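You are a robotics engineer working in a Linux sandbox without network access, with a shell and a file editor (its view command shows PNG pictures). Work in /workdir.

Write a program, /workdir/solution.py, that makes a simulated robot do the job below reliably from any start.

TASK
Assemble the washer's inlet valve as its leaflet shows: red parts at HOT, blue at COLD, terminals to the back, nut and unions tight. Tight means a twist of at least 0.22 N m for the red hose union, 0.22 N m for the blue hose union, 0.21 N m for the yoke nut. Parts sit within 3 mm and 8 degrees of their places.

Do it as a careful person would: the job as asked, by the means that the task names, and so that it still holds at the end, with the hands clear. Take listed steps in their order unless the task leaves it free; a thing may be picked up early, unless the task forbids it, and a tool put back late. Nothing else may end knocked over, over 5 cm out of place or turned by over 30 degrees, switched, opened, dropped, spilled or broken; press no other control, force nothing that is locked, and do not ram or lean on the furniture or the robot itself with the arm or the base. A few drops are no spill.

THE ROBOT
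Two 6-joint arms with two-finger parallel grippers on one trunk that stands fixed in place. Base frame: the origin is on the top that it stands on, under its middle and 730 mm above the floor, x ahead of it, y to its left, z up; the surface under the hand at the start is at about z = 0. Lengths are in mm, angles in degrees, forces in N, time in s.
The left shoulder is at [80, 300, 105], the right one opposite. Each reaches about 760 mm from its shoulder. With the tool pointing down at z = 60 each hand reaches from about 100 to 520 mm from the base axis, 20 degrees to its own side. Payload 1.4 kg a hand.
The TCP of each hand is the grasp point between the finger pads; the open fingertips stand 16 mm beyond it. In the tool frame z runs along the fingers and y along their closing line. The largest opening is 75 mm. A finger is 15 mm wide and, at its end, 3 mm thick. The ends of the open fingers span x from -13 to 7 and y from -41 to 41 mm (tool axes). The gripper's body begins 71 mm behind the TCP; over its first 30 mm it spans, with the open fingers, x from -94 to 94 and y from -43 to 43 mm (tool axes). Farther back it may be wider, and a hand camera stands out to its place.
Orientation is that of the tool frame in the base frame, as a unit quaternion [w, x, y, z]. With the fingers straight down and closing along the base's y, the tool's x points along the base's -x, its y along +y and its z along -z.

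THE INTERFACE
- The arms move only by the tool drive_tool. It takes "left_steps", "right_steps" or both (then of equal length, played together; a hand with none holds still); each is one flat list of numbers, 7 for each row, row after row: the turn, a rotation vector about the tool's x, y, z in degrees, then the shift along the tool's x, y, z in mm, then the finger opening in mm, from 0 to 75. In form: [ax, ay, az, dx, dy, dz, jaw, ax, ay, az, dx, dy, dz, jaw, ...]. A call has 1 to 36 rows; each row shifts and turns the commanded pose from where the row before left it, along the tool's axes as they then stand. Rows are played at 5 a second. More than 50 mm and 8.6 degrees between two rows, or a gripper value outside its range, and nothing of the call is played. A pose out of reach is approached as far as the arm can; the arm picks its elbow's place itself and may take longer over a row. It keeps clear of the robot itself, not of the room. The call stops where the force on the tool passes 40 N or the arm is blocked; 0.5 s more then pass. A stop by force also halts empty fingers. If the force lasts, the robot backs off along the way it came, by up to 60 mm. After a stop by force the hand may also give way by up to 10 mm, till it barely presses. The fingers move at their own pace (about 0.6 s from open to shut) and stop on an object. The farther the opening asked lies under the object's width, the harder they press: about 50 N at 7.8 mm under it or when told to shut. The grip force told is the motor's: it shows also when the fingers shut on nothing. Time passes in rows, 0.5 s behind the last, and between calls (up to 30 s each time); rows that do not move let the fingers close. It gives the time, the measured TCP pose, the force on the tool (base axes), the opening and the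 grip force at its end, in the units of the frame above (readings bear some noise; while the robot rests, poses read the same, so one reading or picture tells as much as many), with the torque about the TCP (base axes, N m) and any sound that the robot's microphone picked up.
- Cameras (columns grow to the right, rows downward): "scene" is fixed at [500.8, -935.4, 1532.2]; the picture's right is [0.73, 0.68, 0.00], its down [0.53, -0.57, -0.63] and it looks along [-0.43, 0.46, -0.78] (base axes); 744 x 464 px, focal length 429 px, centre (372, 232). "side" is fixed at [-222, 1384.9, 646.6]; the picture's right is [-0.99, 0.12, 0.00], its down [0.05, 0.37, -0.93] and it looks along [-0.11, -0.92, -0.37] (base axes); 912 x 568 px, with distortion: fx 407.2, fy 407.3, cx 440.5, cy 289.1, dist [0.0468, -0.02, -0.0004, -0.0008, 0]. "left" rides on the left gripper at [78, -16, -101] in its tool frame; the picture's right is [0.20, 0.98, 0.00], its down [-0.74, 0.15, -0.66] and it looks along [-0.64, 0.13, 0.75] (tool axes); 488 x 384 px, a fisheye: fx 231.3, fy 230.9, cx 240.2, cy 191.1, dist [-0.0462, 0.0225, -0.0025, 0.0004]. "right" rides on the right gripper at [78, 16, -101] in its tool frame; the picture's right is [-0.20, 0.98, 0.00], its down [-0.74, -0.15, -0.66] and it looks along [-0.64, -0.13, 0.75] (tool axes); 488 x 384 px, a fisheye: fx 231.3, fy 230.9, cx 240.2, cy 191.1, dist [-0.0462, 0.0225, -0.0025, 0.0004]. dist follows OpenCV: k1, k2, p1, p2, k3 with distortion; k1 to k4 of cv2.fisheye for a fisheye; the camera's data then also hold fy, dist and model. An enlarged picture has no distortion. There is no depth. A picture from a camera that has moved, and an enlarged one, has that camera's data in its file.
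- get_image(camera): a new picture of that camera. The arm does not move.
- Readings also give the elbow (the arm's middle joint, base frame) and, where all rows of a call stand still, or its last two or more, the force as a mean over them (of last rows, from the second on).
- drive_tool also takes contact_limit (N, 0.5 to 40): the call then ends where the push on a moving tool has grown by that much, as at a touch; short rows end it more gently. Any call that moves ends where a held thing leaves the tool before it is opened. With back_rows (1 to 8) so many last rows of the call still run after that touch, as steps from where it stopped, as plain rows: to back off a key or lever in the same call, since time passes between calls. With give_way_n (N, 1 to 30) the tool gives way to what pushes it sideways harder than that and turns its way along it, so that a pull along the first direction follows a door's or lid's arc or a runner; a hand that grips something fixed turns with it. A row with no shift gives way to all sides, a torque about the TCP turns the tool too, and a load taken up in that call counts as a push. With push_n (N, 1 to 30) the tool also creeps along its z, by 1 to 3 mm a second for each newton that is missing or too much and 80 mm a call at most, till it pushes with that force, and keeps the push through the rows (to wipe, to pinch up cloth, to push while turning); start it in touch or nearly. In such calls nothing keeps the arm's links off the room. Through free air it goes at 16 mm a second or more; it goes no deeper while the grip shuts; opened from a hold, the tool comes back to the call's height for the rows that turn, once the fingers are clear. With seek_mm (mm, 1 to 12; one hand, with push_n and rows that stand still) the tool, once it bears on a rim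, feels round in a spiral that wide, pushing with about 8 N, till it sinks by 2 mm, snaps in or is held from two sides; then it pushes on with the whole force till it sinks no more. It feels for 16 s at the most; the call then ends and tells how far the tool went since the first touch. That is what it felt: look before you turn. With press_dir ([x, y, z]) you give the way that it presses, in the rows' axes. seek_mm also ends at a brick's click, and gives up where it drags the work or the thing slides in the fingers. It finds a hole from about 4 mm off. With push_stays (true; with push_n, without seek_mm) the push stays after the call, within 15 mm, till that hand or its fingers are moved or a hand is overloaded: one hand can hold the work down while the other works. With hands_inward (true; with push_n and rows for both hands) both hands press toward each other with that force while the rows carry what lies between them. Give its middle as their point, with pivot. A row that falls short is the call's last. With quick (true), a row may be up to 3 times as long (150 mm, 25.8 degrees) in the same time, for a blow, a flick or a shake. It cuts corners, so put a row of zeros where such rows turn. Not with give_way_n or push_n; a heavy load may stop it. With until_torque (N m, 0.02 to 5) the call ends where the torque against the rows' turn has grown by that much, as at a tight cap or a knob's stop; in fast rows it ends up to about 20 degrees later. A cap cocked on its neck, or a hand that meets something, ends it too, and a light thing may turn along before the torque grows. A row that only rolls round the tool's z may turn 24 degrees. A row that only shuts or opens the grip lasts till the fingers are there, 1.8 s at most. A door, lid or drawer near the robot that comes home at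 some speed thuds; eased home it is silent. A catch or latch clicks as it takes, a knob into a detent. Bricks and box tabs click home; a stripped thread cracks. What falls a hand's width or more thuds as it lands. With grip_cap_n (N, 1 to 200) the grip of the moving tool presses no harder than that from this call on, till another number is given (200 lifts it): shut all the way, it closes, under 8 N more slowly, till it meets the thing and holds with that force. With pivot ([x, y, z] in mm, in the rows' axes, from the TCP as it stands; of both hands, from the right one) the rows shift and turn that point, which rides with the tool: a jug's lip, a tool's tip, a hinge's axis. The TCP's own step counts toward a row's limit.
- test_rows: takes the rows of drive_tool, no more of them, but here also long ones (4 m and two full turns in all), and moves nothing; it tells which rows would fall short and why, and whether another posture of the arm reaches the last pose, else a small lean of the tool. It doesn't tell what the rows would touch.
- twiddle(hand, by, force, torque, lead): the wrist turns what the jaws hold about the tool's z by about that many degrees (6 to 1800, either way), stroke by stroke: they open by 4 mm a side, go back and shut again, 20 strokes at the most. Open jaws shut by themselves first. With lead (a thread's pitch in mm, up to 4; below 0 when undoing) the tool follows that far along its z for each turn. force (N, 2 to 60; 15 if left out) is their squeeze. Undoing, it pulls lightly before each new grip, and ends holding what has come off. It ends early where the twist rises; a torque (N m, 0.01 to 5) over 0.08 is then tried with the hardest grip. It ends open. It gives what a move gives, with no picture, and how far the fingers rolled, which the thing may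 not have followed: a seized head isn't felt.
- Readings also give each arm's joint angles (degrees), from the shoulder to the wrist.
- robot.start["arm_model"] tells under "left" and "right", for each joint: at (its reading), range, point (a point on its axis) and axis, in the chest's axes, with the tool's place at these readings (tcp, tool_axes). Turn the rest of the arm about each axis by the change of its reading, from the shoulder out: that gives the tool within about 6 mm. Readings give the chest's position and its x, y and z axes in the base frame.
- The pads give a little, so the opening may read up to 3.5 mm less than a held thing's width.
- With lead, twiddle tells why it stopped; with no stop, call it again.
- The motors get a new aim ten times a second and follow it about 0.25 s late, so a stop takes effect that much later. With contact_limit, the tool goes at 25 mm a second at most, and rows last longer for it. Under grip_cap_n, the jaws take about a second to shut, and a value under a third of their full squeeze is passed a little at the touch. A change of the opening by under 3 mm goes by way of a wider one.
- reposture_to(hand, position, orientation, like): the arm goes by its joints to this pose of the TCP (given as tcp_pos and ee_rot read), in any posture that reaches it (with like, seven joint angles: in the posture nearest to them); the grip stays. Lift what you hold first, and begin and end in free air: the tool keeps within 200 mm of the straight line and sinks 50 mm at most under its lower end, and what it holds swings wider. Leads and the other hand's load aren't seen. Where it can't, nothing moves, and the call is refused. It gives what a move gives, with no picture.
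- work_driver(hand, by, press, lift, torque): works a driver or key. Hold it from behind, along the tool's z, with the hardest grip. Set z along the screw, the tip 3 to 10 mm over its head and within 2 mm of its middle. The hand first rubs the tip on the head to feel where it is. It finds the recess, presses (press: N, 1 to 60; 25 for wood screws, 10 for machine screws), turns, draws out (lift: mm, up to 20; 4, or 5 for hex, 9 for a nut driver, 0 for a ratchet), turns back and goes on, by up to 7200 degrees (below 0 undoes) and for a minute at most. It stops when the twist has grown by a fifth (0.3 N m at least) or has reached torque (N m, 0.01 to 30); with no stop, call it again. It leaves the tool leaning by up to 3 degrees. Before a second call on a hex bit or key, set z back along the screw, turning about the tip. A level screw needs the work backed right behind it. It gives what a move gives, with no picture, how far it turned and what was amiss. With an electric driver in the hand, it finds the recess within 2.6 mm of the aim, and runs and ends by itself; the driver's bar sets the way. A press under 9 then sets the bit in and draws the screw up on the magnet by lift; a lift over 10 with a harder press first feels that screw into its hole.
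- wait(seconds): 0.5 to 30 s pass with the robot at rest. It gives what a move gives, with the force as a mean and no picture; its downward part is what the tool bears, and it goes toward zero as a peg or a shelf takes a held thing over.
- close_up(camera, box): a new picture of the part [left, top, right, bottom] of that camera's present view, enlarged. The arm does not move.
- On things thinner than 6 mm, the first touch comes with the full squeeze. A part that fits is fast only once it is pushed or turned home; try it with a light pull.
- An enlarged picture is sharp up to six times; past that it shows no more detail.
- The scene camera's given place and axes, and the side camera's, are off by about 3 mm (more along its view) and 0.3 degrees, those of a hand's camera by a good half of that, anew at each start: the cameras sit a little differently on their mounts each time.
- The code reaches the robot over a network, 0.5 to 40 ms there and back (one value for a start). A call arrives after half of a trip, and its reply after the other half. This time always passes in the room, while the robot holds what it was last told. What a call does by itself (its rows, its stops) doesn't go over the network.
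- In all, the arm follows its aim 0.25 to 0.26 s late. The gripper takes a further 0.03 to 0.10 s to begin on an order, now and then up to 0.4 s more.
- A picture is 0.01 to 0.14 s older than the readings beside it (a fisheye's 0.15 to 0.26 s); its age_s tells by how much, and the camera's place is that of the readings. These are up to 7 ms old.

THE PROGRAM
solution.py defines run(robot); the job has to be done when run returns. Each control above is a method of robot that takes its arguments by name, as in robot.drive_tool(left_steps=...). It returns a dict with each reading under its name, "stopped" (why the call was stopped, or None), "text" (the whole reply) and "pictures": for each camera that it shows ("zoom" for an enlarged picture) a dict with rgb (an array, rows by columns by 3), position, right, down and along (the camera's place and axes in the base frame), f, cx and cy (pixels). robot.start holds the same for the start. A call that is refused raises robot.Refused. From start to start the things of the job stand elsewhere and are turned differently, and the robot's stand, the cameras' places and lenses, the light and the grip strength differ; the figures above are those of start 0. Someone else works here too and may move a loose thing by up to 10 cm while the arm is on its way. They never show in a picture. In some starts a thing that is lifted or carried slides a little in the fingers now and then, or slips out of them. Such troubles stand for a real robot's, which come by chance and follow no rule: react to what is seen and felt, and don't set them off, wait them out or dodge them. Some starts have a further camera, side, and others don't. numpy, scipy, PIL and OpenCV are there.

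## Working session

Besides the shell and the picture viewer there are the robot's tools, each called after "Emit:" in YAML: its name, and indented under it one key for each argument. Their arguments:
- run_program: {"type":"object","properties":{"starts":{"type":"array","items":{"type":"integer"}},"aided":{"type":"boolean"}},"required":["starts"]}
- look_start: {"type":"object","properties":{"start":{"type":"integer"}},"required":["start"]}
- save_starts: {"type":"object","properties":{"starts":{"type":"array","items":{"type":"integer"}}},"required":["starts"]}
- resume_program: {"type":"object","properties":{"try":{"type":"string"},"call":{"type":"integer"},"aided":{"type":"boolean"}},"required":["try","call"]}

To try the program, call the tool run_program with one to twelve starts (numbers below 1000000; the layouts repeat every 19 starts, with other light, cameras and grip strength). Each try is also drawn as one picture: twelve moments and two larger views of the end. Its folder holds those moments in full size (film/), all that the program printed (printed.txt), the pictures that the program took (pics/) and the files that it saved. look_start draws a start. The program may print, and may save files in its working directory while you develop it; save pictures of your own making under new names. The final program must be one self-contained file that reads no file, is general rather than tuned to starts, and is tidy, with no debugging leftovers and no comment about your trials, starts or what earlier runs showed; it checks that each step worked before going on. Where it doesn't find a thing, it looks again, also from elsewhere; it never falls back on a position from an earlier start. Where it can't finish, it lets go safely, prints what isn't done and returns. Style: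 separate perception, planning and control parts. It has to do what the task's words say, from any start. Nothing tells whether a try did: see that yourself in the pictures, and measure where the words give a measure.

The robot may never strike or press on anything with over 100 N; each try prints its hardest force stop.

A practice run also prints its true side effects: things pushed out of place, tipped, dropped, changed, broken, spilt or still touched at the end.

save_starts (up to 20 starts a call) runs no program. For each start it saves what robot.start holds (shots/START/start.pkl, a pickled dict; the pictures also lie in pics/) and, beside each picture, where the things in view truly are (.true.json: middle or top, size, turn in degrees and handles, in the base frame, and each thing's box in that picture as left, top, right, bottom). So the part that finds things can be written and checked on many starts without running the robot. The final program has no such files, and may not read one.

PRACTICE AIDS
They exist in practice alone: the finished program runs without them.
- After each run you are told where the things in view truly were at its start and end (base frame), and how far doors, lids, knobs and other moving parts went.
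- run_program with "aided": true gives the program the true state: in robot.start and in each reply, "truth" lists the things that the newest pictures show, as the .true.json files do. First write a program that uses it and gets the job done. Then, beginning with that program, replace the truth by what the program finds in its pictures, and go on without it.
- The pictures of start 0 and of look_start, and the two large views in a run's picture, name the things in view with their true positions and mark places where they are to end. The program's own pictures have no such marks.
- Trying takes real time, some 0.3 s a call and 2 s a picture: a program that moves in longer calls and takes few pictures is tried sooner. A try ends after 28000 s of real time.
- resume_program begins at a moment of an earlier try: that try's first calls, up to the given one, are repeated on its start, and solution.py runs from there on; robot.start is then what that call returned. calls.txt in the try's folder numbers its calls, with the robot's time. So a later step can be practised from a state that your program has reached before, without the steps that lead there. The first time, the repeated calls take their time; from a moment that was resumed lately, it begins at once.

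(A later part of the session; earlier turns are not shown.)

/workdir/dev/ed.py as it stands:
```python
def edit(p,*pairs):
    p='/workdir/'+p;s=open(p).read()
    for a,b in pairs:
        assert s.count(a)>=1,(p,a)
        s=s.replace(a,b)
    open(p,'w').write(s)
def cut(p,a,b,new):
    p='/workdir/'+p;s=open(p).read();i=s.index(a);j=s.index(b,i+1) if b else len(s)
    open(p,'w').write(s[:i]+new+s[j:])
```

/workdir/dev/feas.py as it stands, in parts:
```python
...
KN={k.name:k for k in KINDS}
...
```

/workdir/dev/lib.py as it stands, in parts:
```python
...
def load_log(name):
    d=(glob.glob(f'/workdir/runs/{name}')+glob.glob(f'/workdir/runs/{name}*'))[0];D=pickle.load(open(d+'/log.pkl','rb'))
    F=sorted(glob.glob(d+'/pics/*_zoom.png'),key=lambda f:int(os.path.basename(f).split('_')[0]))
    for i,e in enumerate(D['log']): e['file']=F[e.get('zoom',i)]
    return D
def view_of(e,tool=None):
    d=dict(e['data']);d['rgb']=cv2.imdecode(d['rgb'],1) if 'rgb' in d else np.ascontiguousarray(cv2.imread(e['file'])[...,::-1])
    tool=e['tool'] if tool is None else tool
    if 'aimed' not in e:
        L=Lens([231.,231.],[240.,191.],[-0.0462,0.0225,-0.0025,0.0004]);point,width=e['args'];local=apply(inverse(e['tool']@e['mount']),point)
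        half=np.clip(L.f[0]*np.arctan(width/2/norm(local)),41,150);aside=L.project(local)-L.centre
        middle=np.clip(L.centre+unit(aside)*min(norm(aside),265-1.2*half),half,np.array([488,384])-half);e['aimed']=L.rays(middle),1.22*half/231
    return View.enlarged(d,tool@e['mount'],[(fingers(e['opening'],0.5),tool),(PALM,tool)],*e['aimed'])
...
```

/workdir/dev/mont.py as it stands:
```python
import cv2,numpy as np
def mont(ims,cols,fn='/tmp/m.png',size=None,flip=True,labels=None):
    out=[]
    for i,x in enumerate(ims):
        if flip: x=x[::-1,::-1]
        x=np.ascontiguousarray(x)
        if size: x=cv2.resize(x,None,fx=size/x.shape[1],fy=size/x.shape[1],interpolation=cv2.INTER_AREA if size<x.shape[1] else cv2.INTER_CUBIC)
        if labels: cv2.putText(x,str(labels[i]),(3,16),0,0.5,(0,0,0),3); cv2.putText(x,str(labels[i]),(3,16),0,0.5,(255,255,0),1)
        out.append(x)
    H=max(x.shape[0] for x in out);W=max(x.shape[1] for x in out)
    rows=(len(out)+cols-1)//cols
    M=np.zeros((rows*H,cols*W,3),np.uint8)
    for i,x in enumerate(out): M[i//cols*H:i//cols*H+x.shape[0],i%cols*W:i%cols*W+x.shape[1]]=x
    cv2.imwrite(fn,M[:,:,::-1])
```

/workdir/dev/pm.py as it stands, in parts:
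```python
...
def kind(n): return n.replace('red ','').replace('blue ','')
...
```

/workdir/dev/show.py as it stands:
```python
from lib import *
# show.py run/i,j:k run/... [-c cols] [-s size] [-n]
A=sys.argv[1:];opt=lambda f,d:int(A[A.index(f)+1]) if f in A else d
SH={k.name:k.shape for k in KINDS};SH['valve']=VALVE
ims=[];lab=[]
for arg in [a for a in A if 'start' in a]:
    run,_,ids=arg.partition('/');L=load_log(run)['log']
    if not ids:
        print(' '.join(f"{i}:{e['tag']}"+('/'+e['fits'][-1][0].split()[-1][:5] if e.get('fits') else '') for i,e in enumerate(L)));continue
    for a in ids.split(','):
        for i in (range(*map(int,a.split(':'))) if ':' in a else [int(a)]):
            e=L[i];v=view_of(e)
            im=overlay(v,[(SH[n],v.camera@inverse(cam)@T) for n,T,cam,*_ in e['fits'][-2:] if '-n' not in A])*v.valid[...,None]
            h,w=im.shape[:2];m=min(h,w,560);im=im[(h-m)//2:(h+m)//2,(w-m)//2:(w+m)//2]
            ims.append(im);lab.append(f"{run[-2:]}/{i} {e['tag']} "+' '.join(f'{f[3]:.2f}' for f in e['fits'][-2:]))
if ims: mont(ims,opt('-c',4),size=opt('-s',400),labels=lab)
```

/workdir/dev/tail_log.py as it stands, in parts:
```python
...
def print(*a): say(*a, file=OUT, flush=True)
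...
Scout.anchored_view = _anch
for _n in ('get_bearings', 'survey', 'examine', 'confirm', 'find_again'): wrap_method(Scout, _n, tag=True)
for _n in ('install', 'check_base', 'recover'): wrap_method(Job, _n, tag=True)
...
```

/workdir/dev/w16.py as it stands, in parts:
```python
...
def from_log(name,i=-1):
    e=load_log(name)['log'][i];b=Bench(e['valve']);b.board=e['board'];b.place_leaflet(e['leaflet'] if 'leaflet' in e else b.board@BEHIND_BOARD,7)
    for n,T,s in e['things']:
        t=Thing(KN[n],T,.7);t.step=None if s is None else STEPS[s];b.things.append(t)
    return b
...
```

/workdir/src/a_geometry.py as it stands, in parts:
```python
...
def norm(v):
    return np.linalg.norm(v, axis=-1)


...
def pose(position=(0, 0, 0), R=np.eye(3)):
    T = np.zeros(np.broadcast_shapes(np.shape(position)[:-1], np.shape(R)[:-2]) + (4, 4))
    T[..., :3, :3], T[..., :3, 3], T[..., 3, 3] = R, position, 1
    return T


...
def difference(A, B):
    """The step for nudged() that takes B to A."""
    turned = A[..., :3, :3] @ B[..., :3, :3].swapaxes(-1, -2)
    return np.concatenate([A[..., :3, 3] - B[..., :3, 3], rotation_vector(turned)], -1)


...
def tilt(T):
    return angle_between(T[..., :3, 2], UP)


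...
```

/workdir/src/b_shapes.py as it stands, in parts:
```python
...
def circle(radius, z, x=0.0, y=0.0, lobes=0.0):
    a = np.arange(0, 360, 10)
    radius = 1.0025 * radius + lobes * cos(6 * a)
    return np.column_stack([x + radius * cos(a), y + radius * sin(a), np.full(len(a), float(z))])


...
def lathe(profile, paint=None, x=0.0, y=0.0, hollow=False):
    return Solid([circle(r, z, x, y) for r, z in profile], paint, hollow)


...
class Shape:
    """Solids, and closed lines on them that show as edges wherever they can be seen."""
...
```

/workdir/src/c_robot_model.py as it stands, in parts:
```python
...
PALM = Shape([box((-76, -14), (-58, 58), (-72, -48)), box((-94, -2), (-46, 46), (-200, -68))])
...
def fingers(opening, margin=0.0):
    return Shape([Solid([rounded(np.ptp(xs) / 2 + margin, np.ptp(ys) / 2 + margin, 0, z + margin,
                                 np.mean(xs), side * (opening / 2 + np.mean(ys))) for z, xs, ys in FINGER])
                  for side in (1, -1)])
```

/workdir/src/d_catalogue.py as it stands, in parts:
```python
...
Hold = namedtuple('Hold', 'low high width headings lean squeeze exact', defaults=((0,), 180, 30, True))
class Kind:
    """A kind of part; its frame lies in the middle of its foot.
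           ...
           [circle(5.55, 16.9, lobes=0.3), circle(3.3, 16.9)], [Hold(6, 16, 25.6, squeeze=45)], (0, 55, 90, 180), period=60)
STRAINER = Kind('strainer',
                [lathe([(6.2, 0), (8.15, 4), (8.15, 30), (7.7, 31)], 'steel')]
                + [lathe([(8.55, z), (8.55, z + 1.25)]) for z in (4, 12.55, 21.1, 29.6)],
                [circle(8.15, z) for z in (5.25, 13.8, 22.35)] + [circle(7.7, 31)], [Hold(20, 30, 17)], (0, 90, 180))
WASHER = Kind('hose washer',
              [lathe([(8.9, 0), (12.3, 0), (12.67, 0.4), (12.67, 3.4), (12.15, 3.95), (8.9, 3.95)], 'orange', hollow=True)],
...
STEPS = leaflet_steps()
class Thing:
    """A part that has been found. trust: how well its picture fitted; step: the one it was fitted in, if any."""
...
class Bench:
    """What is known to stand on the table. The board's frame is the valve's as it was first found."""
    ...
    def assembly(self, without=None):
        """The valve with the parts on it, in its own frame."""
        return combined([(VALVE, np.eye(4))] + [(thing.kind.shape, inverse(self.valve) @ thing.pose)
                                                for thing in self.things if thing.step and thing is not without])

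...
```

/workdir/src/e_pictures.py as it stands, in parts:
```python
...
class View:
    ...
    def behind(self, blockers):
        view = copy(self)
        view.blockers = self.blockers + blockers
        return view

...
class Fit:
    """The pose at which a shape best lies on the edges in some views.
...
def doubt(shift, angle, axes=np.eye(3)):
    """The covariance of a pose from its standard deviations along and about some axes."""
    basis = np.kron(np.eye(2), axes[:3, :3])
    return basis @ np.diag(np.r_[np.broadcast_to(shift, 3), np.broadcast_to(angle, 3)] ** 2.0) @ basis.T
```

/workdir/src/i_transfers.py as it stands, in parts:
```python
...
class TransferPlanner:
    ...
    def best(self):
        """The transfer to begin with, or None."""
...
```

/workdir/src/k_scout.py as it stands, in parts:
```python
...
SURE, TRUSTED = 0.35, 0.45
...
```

View /tmp/m.png

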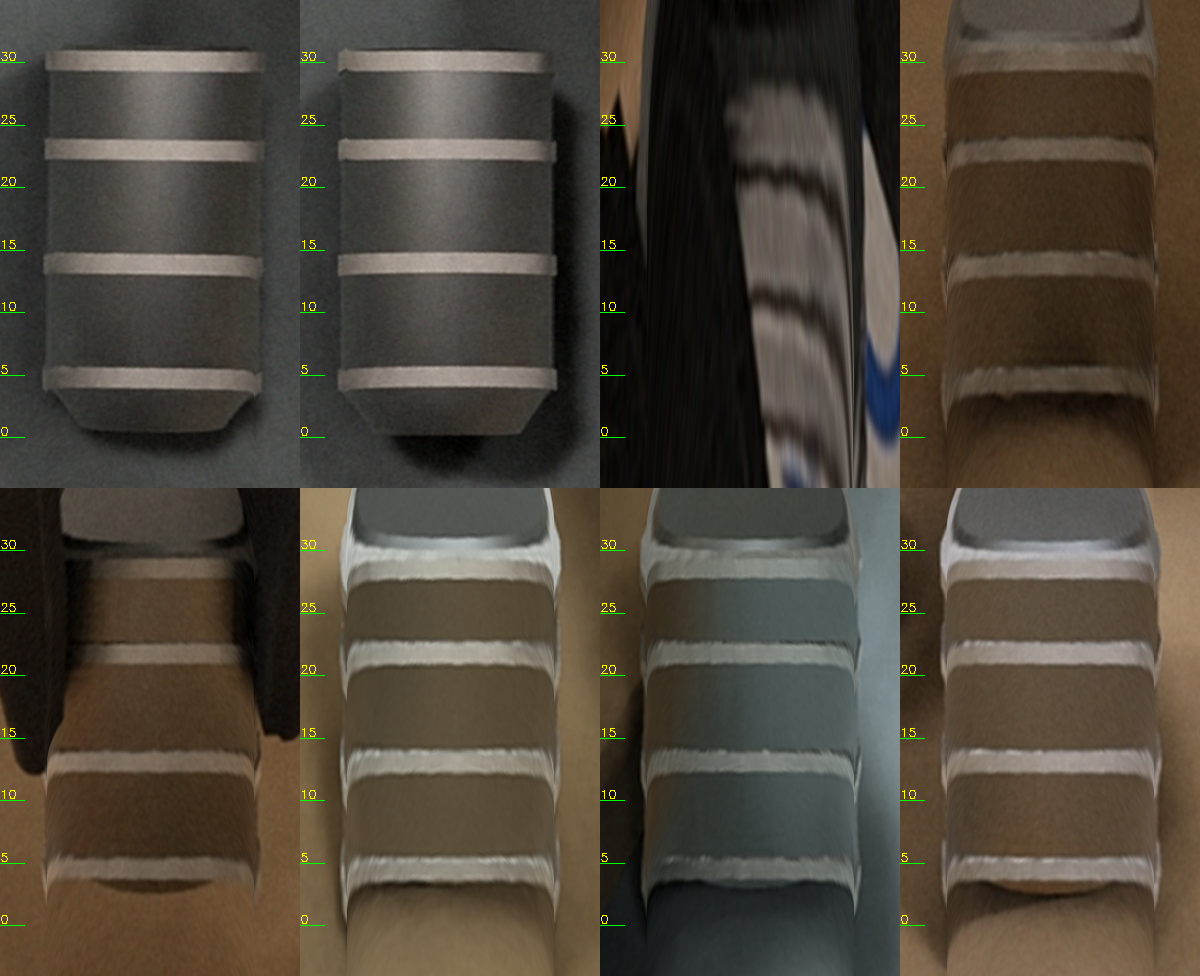

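```bash
cd /workdir/dev && export OMP_NUM_THREADS=1 OPENBLAS_NUM_THREADS=1; cat > w27.py <<'E'
from lib import *
S=pickle.load(open('/tmp/str.pkl','rb'))
S=[s for s in S if s[0]=='038_start53' and s[1] in (251,252,385,386,388,399)]+[s for s in S if s[2] in('pick','check_load') and s[0]!='038_start53'][::5]
Ls={};V=[]
for name,i,tag,T,sc in S:
    if name not in Ls: Ls[name]=load_log(name)['log']
    e=Ls[name][i];v=view_of(e);v.camera=e['fits'][-1][2];V.append((v,T,sc))
del Ls
def shape(p):
    z0,s1,s2,w,rb,r,top,rt,rf,ch=p
    zs=(z0,z0+s1,z0+2*s1,z0+2*s1+s2)
    return Shape([lathe([(rf,0),(r,z0),(r,top-ch),(rt,top)],'steel')]+[lathe([(rb,z),(rb,z+w)]) for z in zs],
                 [c for z in zs for c in (circle(rb,z),circle(rb,z+w))]+[circle(rt,top)])
def scores(sh): return np.array([Fit(sh,T,[v],doubt(2,2),(1.5,.8,.5,.3)).score for v,T,_ in V])
p=np.array([4,8.8,7,1.5,8.55,8.15,31,7.7,6.2,1.]);st=np.array([.3,.15,.3,.15,.15,.15,0,.3,.3,.3])
print(scores(STRAINER.shape));best=scores(shape(p));print(best)
for it in range(4):
    for k in np.flatnonzero(st):
        for d in (1,-1):
            moved=False
            while True:
                q=p.copy();q[k]+=d*st[k];s=scores(shape(q))
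                if s.mean()>best.mean()+.0005: p,best,moved=q,s,True
                else: break
            if moved: break
    print(p,best.mean().round(3),flush=True);st*=.7
print(best)
for v,T,_ in V[:12]:
    f=Fit(shape(p),T,[v],doubt(2,2),(1.5,.8,.5,.3));print(difference(f.pose,T)[:3],f.pose[2,3].round(1),end=' | ')
E
timeout 550 python3 w27.py
```

```text
[0.39 0.32 0.51 0.37 0.56 0.43 0.59 0.55 0.53 0.6  0.54 0.6  0.53 0.48 0.59 0.58 0.61 0.59 0.58]
[0.71 0.57 0.73 0.61 0.5  0.52 0.53 0.54 0.48 0.56 0.42 0.58 0.55 0.53 0.65 0.53 0.58 0.55 0.54]
[ 4.    8.8   7.    1.65  8.55  8.3  31.    7.7   5.9   1.6 ] 0.65
[ 4.    8.8   7.    1.65  8.55  8.3  31.    7.7   5.9   1.6 ] 0.65
[ 4.    8.8   7.    1.65  8.55  8.23 31.    7.7   5.9   1.75] 0.652
[ 4.    8.8   6.9   1.65  8.55  8.23 31.    7.7   5.9   1.75] 0.663
[0.78 0.7  0.78 0.7  0.55 0.6  0.64 0.67 0.59 0.68 0.59 0.73 0.65 0.61 0.74 0.64 0.68 0.65 0.62]
[-0.51 -1.45  5.45] 13.4 | [-0.74 -1.46  4.05] 13.3 | [ 0.   -0.74  5.51] 14.7 | [ 0.03 -0.92  4.26] 13.8 | [-0.87 -0.02 -0.42] 20.6 | [-0.76 -0.05  0.57] 12.8 | [-1.27 -0.48  2.66] 13.6 | [-1.08  0.23  1.89] 37.5 | [-1.13  0.79  2.37] 12.9 | [-1.37  0.24  2.45] 36.2 | [-1.44  0.14  2.52] 13.6 | [-1.06 -0.16  1.83] 35.7 | 
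```

```bash
cd /workdir/dev && export OMP_NUM_THREADS=1 OPENBLAS_NUM_THREADS=1; cat > w28.py <<'E'
from w16 import *
def shape(p):
    z0,s1,s2,w,rb,r,top,rt,rf,ch=p
    zs=(z0,z0+s1,z0+2*s1,z0+2*s1+s2)
    return Shape([lathe([(rf,0),(r,z0),(r,top-ch),(rt,top)],'steel')]+[lathe([(rb,z),(rb,z+w)]) for z in zs],
                 [c for z in zs for c in (circle(rb,z),circle(rb,z+w))]+[circle(rt,top)])
P=np.array([4,8.8,6.9,1.65,8.55,8.23,31,7.7,5.9,1.75])
SH=[STRAINER.shape]+[shape(P*s) for s in (.985,1,1.015,1.03)]
two=[];one=[];oth={}
for name in sorted(os.listdir('../runs')):
    if not name.startswith(('038',)): continue
    L=load_log(name)['log']
    for i,e in enumerate(L):
        if not e['fits']: continue
        n,T,cam,sc,idx=e['fits'][-1]
        if e['tag']=='pick' and tilt(T)<4: oth.setdefault(n,[]).append(T[2,3])
        if n!='strainer': continue
        if e['tag']=='pick' and tilt(T)<4:
            v=view_of(e);v.camera=cam
            one.append([(f.score,f.pose[2,3]) for f in (Fit(s,T,[v],doubt(4,1),(1.5,.8,.5,.3)) for s in SH)])
        if e['tag'] in('install','insert') and len(idx)==2 and i==idx[0]:
            b=from_log(name,i);vs=[]
            for k in idx:
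                v=view_of(L[k]);v.camera=L[k]['fits'][-1][2]
                o=L[k]['other'];vs.append(v.behind([(b.assembly(),b.valve),(fingers(o[2],.5),o[1])]))
            two.append([(f.score,f.pose[2,3] if e['tag']=='install' else np.nan) for f in (Fit(s,T,vs,doubt(1.5,2),(1.5,.8,.5,.3)) for s in SH)])
print({k:(np.mean(v).round(1),np.std(v).round(1)) for k,v in oth.items()})
print(np.nanmean(one,0),np.nanmin(one,0));print(np.nanmean(two,0),np.nanmin(two,0))
E
timeout 550 python3 w28.py
```

```text
{'diaphragm': (np.float64(12.7), np.float64(2.6)), 'plunger': (np.float64(12.7), np.float64(1.4)), 'plunger guide': (np.float64(10.6), np.float64(3.9)), 'red coil': (np.float64(11.6), np.float64(2.4)), 'blue coil': (np.float64(12.1), np.float64(2.7)), 'coil yoke': (np.float64(20.2), np.float64(0.4)), 'yoke nut': (np.float64(11.4), np.float64(3.2)), 'strainer': (np.float64(10.2), np.float64(3.7)), 'hose washer': (np.float64(21.3), np.float64(0.6)), 'red hose union': (np.float64(12.8), np.float64(1.2)), 'blue hose union': (np.float64(13.7), np.float64(1.2))}
[[ 0.53 10.23]
 [ 0.62 13.92]
 [ 0.62 12.1 ]
 [ 0.63 10.29]
 [ 0.63  8.6 ]] [[ 0.38 -2.1 ]
 [ 0.47  0.14]
 [ 0.47 -1.55]
 [ 0.46 -3.21]
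 [ 0.46 -4.88]]
[[ 0.56 48.41]
 [ 0.61 49.26]
 [ 0.63 48.81]
 [ 0.61 48.29]
 [ 0.57 47.81]] [[ 0.3  48.18]
 [ 0.44 48.95]
 [ 0.41 48.56]
 [ 0.45 48.04]
 [ 0.38 47.47]]
```

```bash
cd /workdir/dev && export OMP_NUM_THREADS=1 OPENBLAS_NUM_THREADS=1; python3 - <<'E'
from ed import *
cut('src/d_catalogue.py',"STRAINER = Kind(","WASHER = Kind(","""BANDS = [(z, z + 1.65) for z in (4, 12.85, 21.7, 28.6)]
STRAINER = Kind('strainer',
                [lathe([(5.9, 0), (8.25, 4), (8.25, 29.35), (7.7, 31.1)], 'steel')]
                + [lathe([(8.6, low), (8.6, high)]) for low, high in BANDS],
                [circle(8.6, z) for band in BANDS for z in band] + [circle(7.7, 31.1)], [Hold(20, 30, 17)], (0, 90, 180))
""")
E
cat > scores.py <<'E'
from lib import *
R={}
for name in sorted(os.listdir('../runs')):
    if not name.startswith(tuple(sys.argv[1:])): continue
    for i,e in enumerate(load_log(name)['log']):
        for n,T,cam,sc,idx in e['fits']:
            if idx[0]==i and e['tag'] not in('examine','survey','get_bearings'): R.setdefault(n.replace('red ','').replace('blue ',''),[]).append((round(float(sc),2),name[1:3]+'_'+name[9:],i,e['tag'][:7]))
for k,v in R.items():
    v.sort();print(k,len(v),'median',v[len(v)//2][0],' '.join(f'{a}:{b}/{c}{d}' for a,b,c,d in v[:9]))
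E
python3 scores.py 036 038
```

```text
diaphragm 264 median 0.75 0.34:36_25/76check_l 0.36:36_25/75pick 0.53:38_49/108pick 0.54:36_30/72pick 0.54:36_30/74pick 0.54:38_41/91pick 0.55:36_30/71pick 0.56:38_49/110pick 0.57:36_30/90insert
plunger 240 median 0.72 0.55:38_42/116insert 0.58:38_56/123insert 0.59:36_27/134insert 0.6:38_42/98check_l 0.61:36_27/152check_b 0.61:36_28/103confirm 0.61:38_42/114insert 0.61:38_52/137check_b 0.61:38_53/126pick
plunger guide 270 median 0.74 0.54:36_28/121check_l 0.55:36_28/120pick 0.58:36_27/154insert 0.59:38_41/141pick 0.6:36_28/118confirm 0.6:36_28/136pick 0.62:38_53/139confirm 0.62:38_53/163insert 0.63:36_28/117pick
coil 253 median 0.71 0.54:36_27/172insert 0.54:38_41/185confirm 0.54:38_53/173check_l 0.55:36_27/165pick 0.56:38_48/146insert 0.56:38_54/153install 0.57:36_27/166check_l 0.59:36_25/156insert 0.59:38_48/160insert
coil yoke 102 median 0.71 0.54:36_25/181insert 0.55:36_28/182insert 0.57:38_49/217insert 0.57:38_53/223insert 0.57:38_56/186insert 0.58:36_25/179insert 0.58:38_50/167insert 0.58:38_54/170insert 0.59:38_49/215insert
yoke nut 243 median 0.72 0.46:36_27/210insert 0.5:38_41/239install 0.5:38_54/178check_l 0.51:36_28/219screw 0.52:38_54/177pick 0.53:36_28/189check_l 0.53:38_42/215install 0.54:36_28/217screw 0.55:36_27/195confirm
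strainer 235 median 0.57 0.32:38_53/252pick 0.32:38_53/384confirm 0.33:38_53/251confirm 0.35:38_53/404insert 0.38:38_49/254pick 0.38:38_53/399pick 0.39:38_53/385confirm 0.4:38_53/386pick 0.42:38_53/387confirm
hose washer 258 median 0.84 0.59:36_32/254insert 0.6:36_28/268check_b 0.64:38_42/266check_b 0.64:38_49/290check_b 0.65:38_56/271install 0.66:36_27/272install 0.66:38_52/276check_b 0.66:38_55/251install 0.67:36_25/236insert
hose union 327 median 0.66 0.39:38_53/460insert 0.48:38_53/451confirm 0.48:38_53/464screw 0.48:38_53/466screw 0.49:38_53/462screw 0.5:38_53/452confirm 0.5:38_53/458insert 0.52:38_38/319insert 0.52:38_53/454check_l
valve 164 median 0.44 0.27:38_49/242install 0.31:38_48/246check_b 0.32:36_27/236screw 0.34:38_38/235install 0.35:36_28/209screw 0.35:36_28/299check_b 0.36:38_41/237screw 0.37:38_49/234screw 0.38:38_41/239install
```

```bash
cd /workdir/dev && export OMP_NUM_THREADS=1 OPENBLAS_NUM_THREADS=1; rm -f /tmp/m.png; python3 show.py 038_start49/242 038_start48/246 036_start27/236 038_start38/235 036_start25/74,75,76 038_start53/460 -c 4 -s 440; grep -B3 -A3 "\[242\]" ../runs/038_start49/out.txt | grep "fit\|anchor" | cut -c1-150
```

```text
    anchor right 241 [-0.77 -0.77  0.5  -0.46  0.06  0.01] 
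    fit install valve [242] 0.27 [ 3.65  2.16 -1.08 -0.7  -0.3  -2.88]
    anchor left 242 [-2.81 -3.78 -0.12  0.2   0.86  1.49] 
    fit install yoke nut [242, 241] 0.6 [-0.26  0.57  0.56  0.83 -0.12 -8.18]
```

View /tmp/m.png

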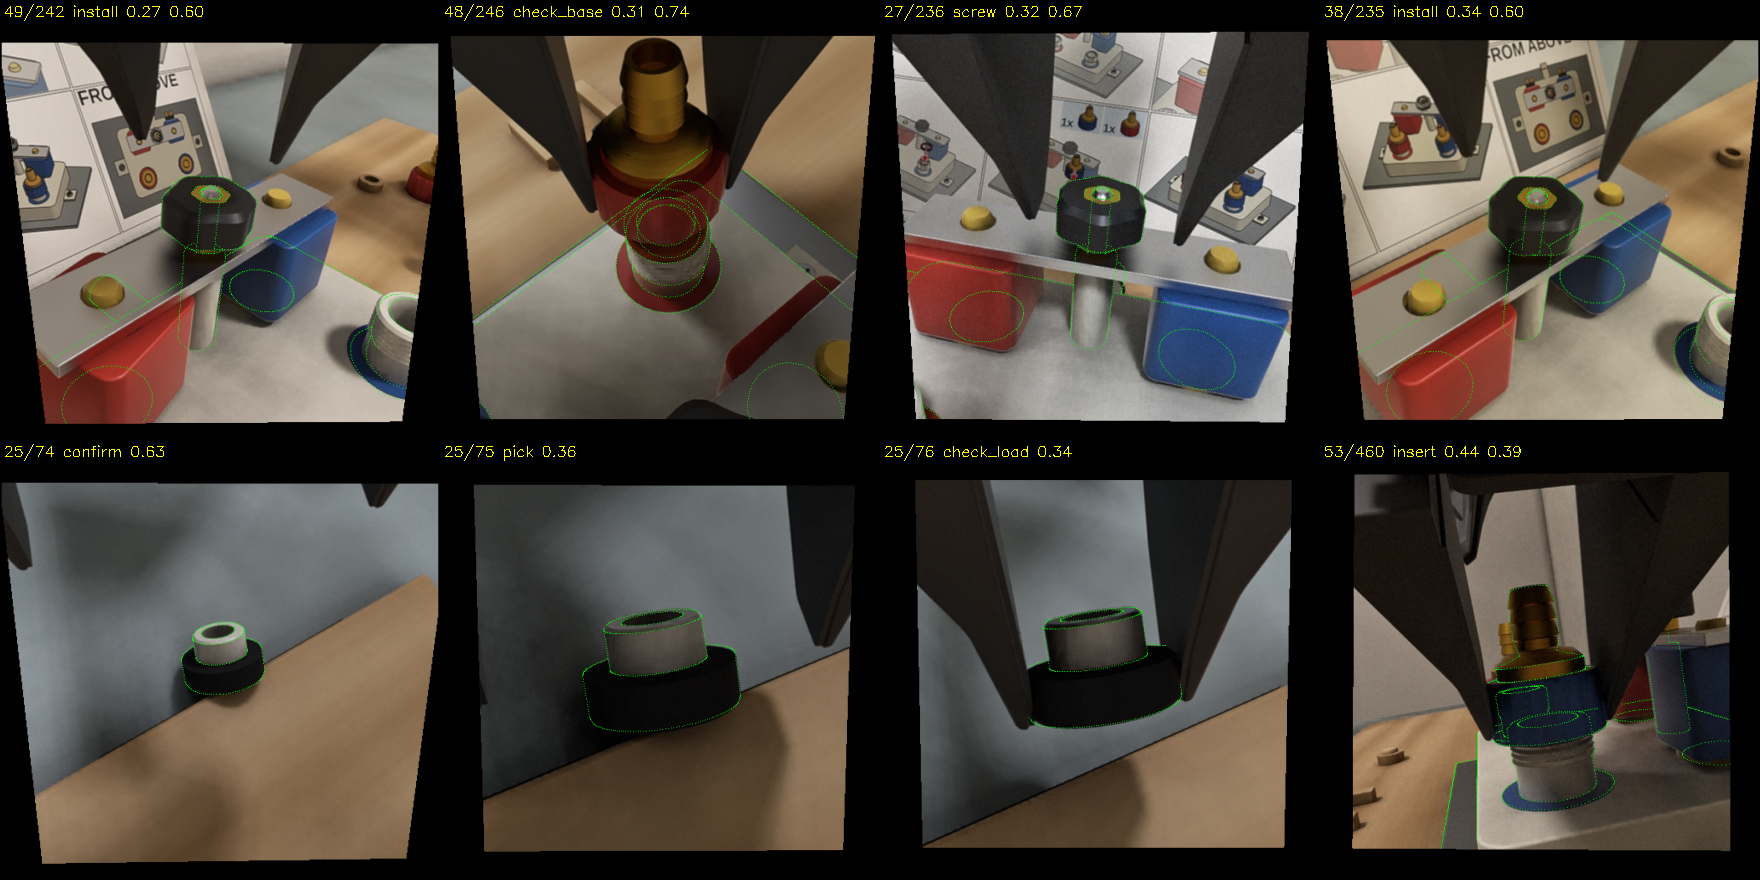

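```bash
cd /workdir/dev && export OMP_NUM_THREADS=1 OPENBLAS_NUM_THREADS=1; cat > w29.py <<'E'
from w16 import *
R=[]
for name in sorted(os.listdir('../runs')):
    if not name.startswith(('038','036')): continue
    D=load_log(name)['log']
    for i,e in enumerate(D):
        if not any(f[0]=='valve' for f in e['fits']) or e['tag']=='get_bearings' or len(e['fits'])<2: continue
        b=Bench.__new__(Bench);b.valve=e['valve'];b.things=[]
        n,T,cam,sc,idx=e['fits'][-1]
        for nn,TT,s in e['things']:
            t=Thing(KN[nn],TT,.7);t.step=None if s is None else STEPS[s];b.things.append(t)
        part=min((t for t in b.things if t.kind.name==n),key=lambda t:norm(t.pose[:3,3]-T[:3,3]))
        v=view_of(e);o=e['other'];v=v.behind([(fingers(o[2],.5),o[1]),(PALM,o[1]),(part.kind.shape,part.pose)])
        f=Fit(b.assembly(part),b.valve,[v],doubt(1.5,.3),(3,1.5,.8,.5))
        w=[x for x in e['fits'] if x[0]=='valve'][0][3]
        R.append((round(float(max(f.score,w if w>max(f.score+.05,SURE) else 0)),2),round(float(f.score),2),name[1:3]+'_'+name[9:],i,e['tag'][:7],n))
R.sort()
for r in R[:16]: print(r)
E
timeout 550 python3 w29.py
```

```text
(0.28, 0.28, '38_49', 242, 'install', 'yoke nut')
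(0.3, 0.3, '38_48', 246, 'check_b', 'hose washer')
(0.33, 0.33, '36_27', 236, 'screw', 'yoke nut')
(0.34, 0.34, '36_28', 299, 'check_b', 'hose washer')
(0.34, 0.34, '38_53', 456, 'check_b', 'hose washer')
(0.35, 0.35, '36_28', 209, 'screw', 'yoke nut')
(0.35, 0.35, '38_41', 288, 'check_b', 'hose washer')
(0.36, 0.36, '36_28', 211, 'screw', 'yoke nut')
(0.36, 0.36, '38_38', 235, 'install', 'yoke nut')
(0.36, 0.36, '38_41', 237, 'screw', 'yoke nut')
(0.37, 0.37, '38_49', 234, 'screw', 'yoke nut')
(0.38, 0.38, '38_41', 239, 'install', 'yoke nut')
(0.38, 0.38, '38_42', 213, 'screw', 'yoke nut')
(0.38, 0.38, '38_56', 291, 'check_b', 'hose washer')
(0.39, 0.39, '36_27', 224, 'screw', 'yoke nut')
(0.39, 0.39, '36_27', 234, 'screw', 'yoke nut')
```

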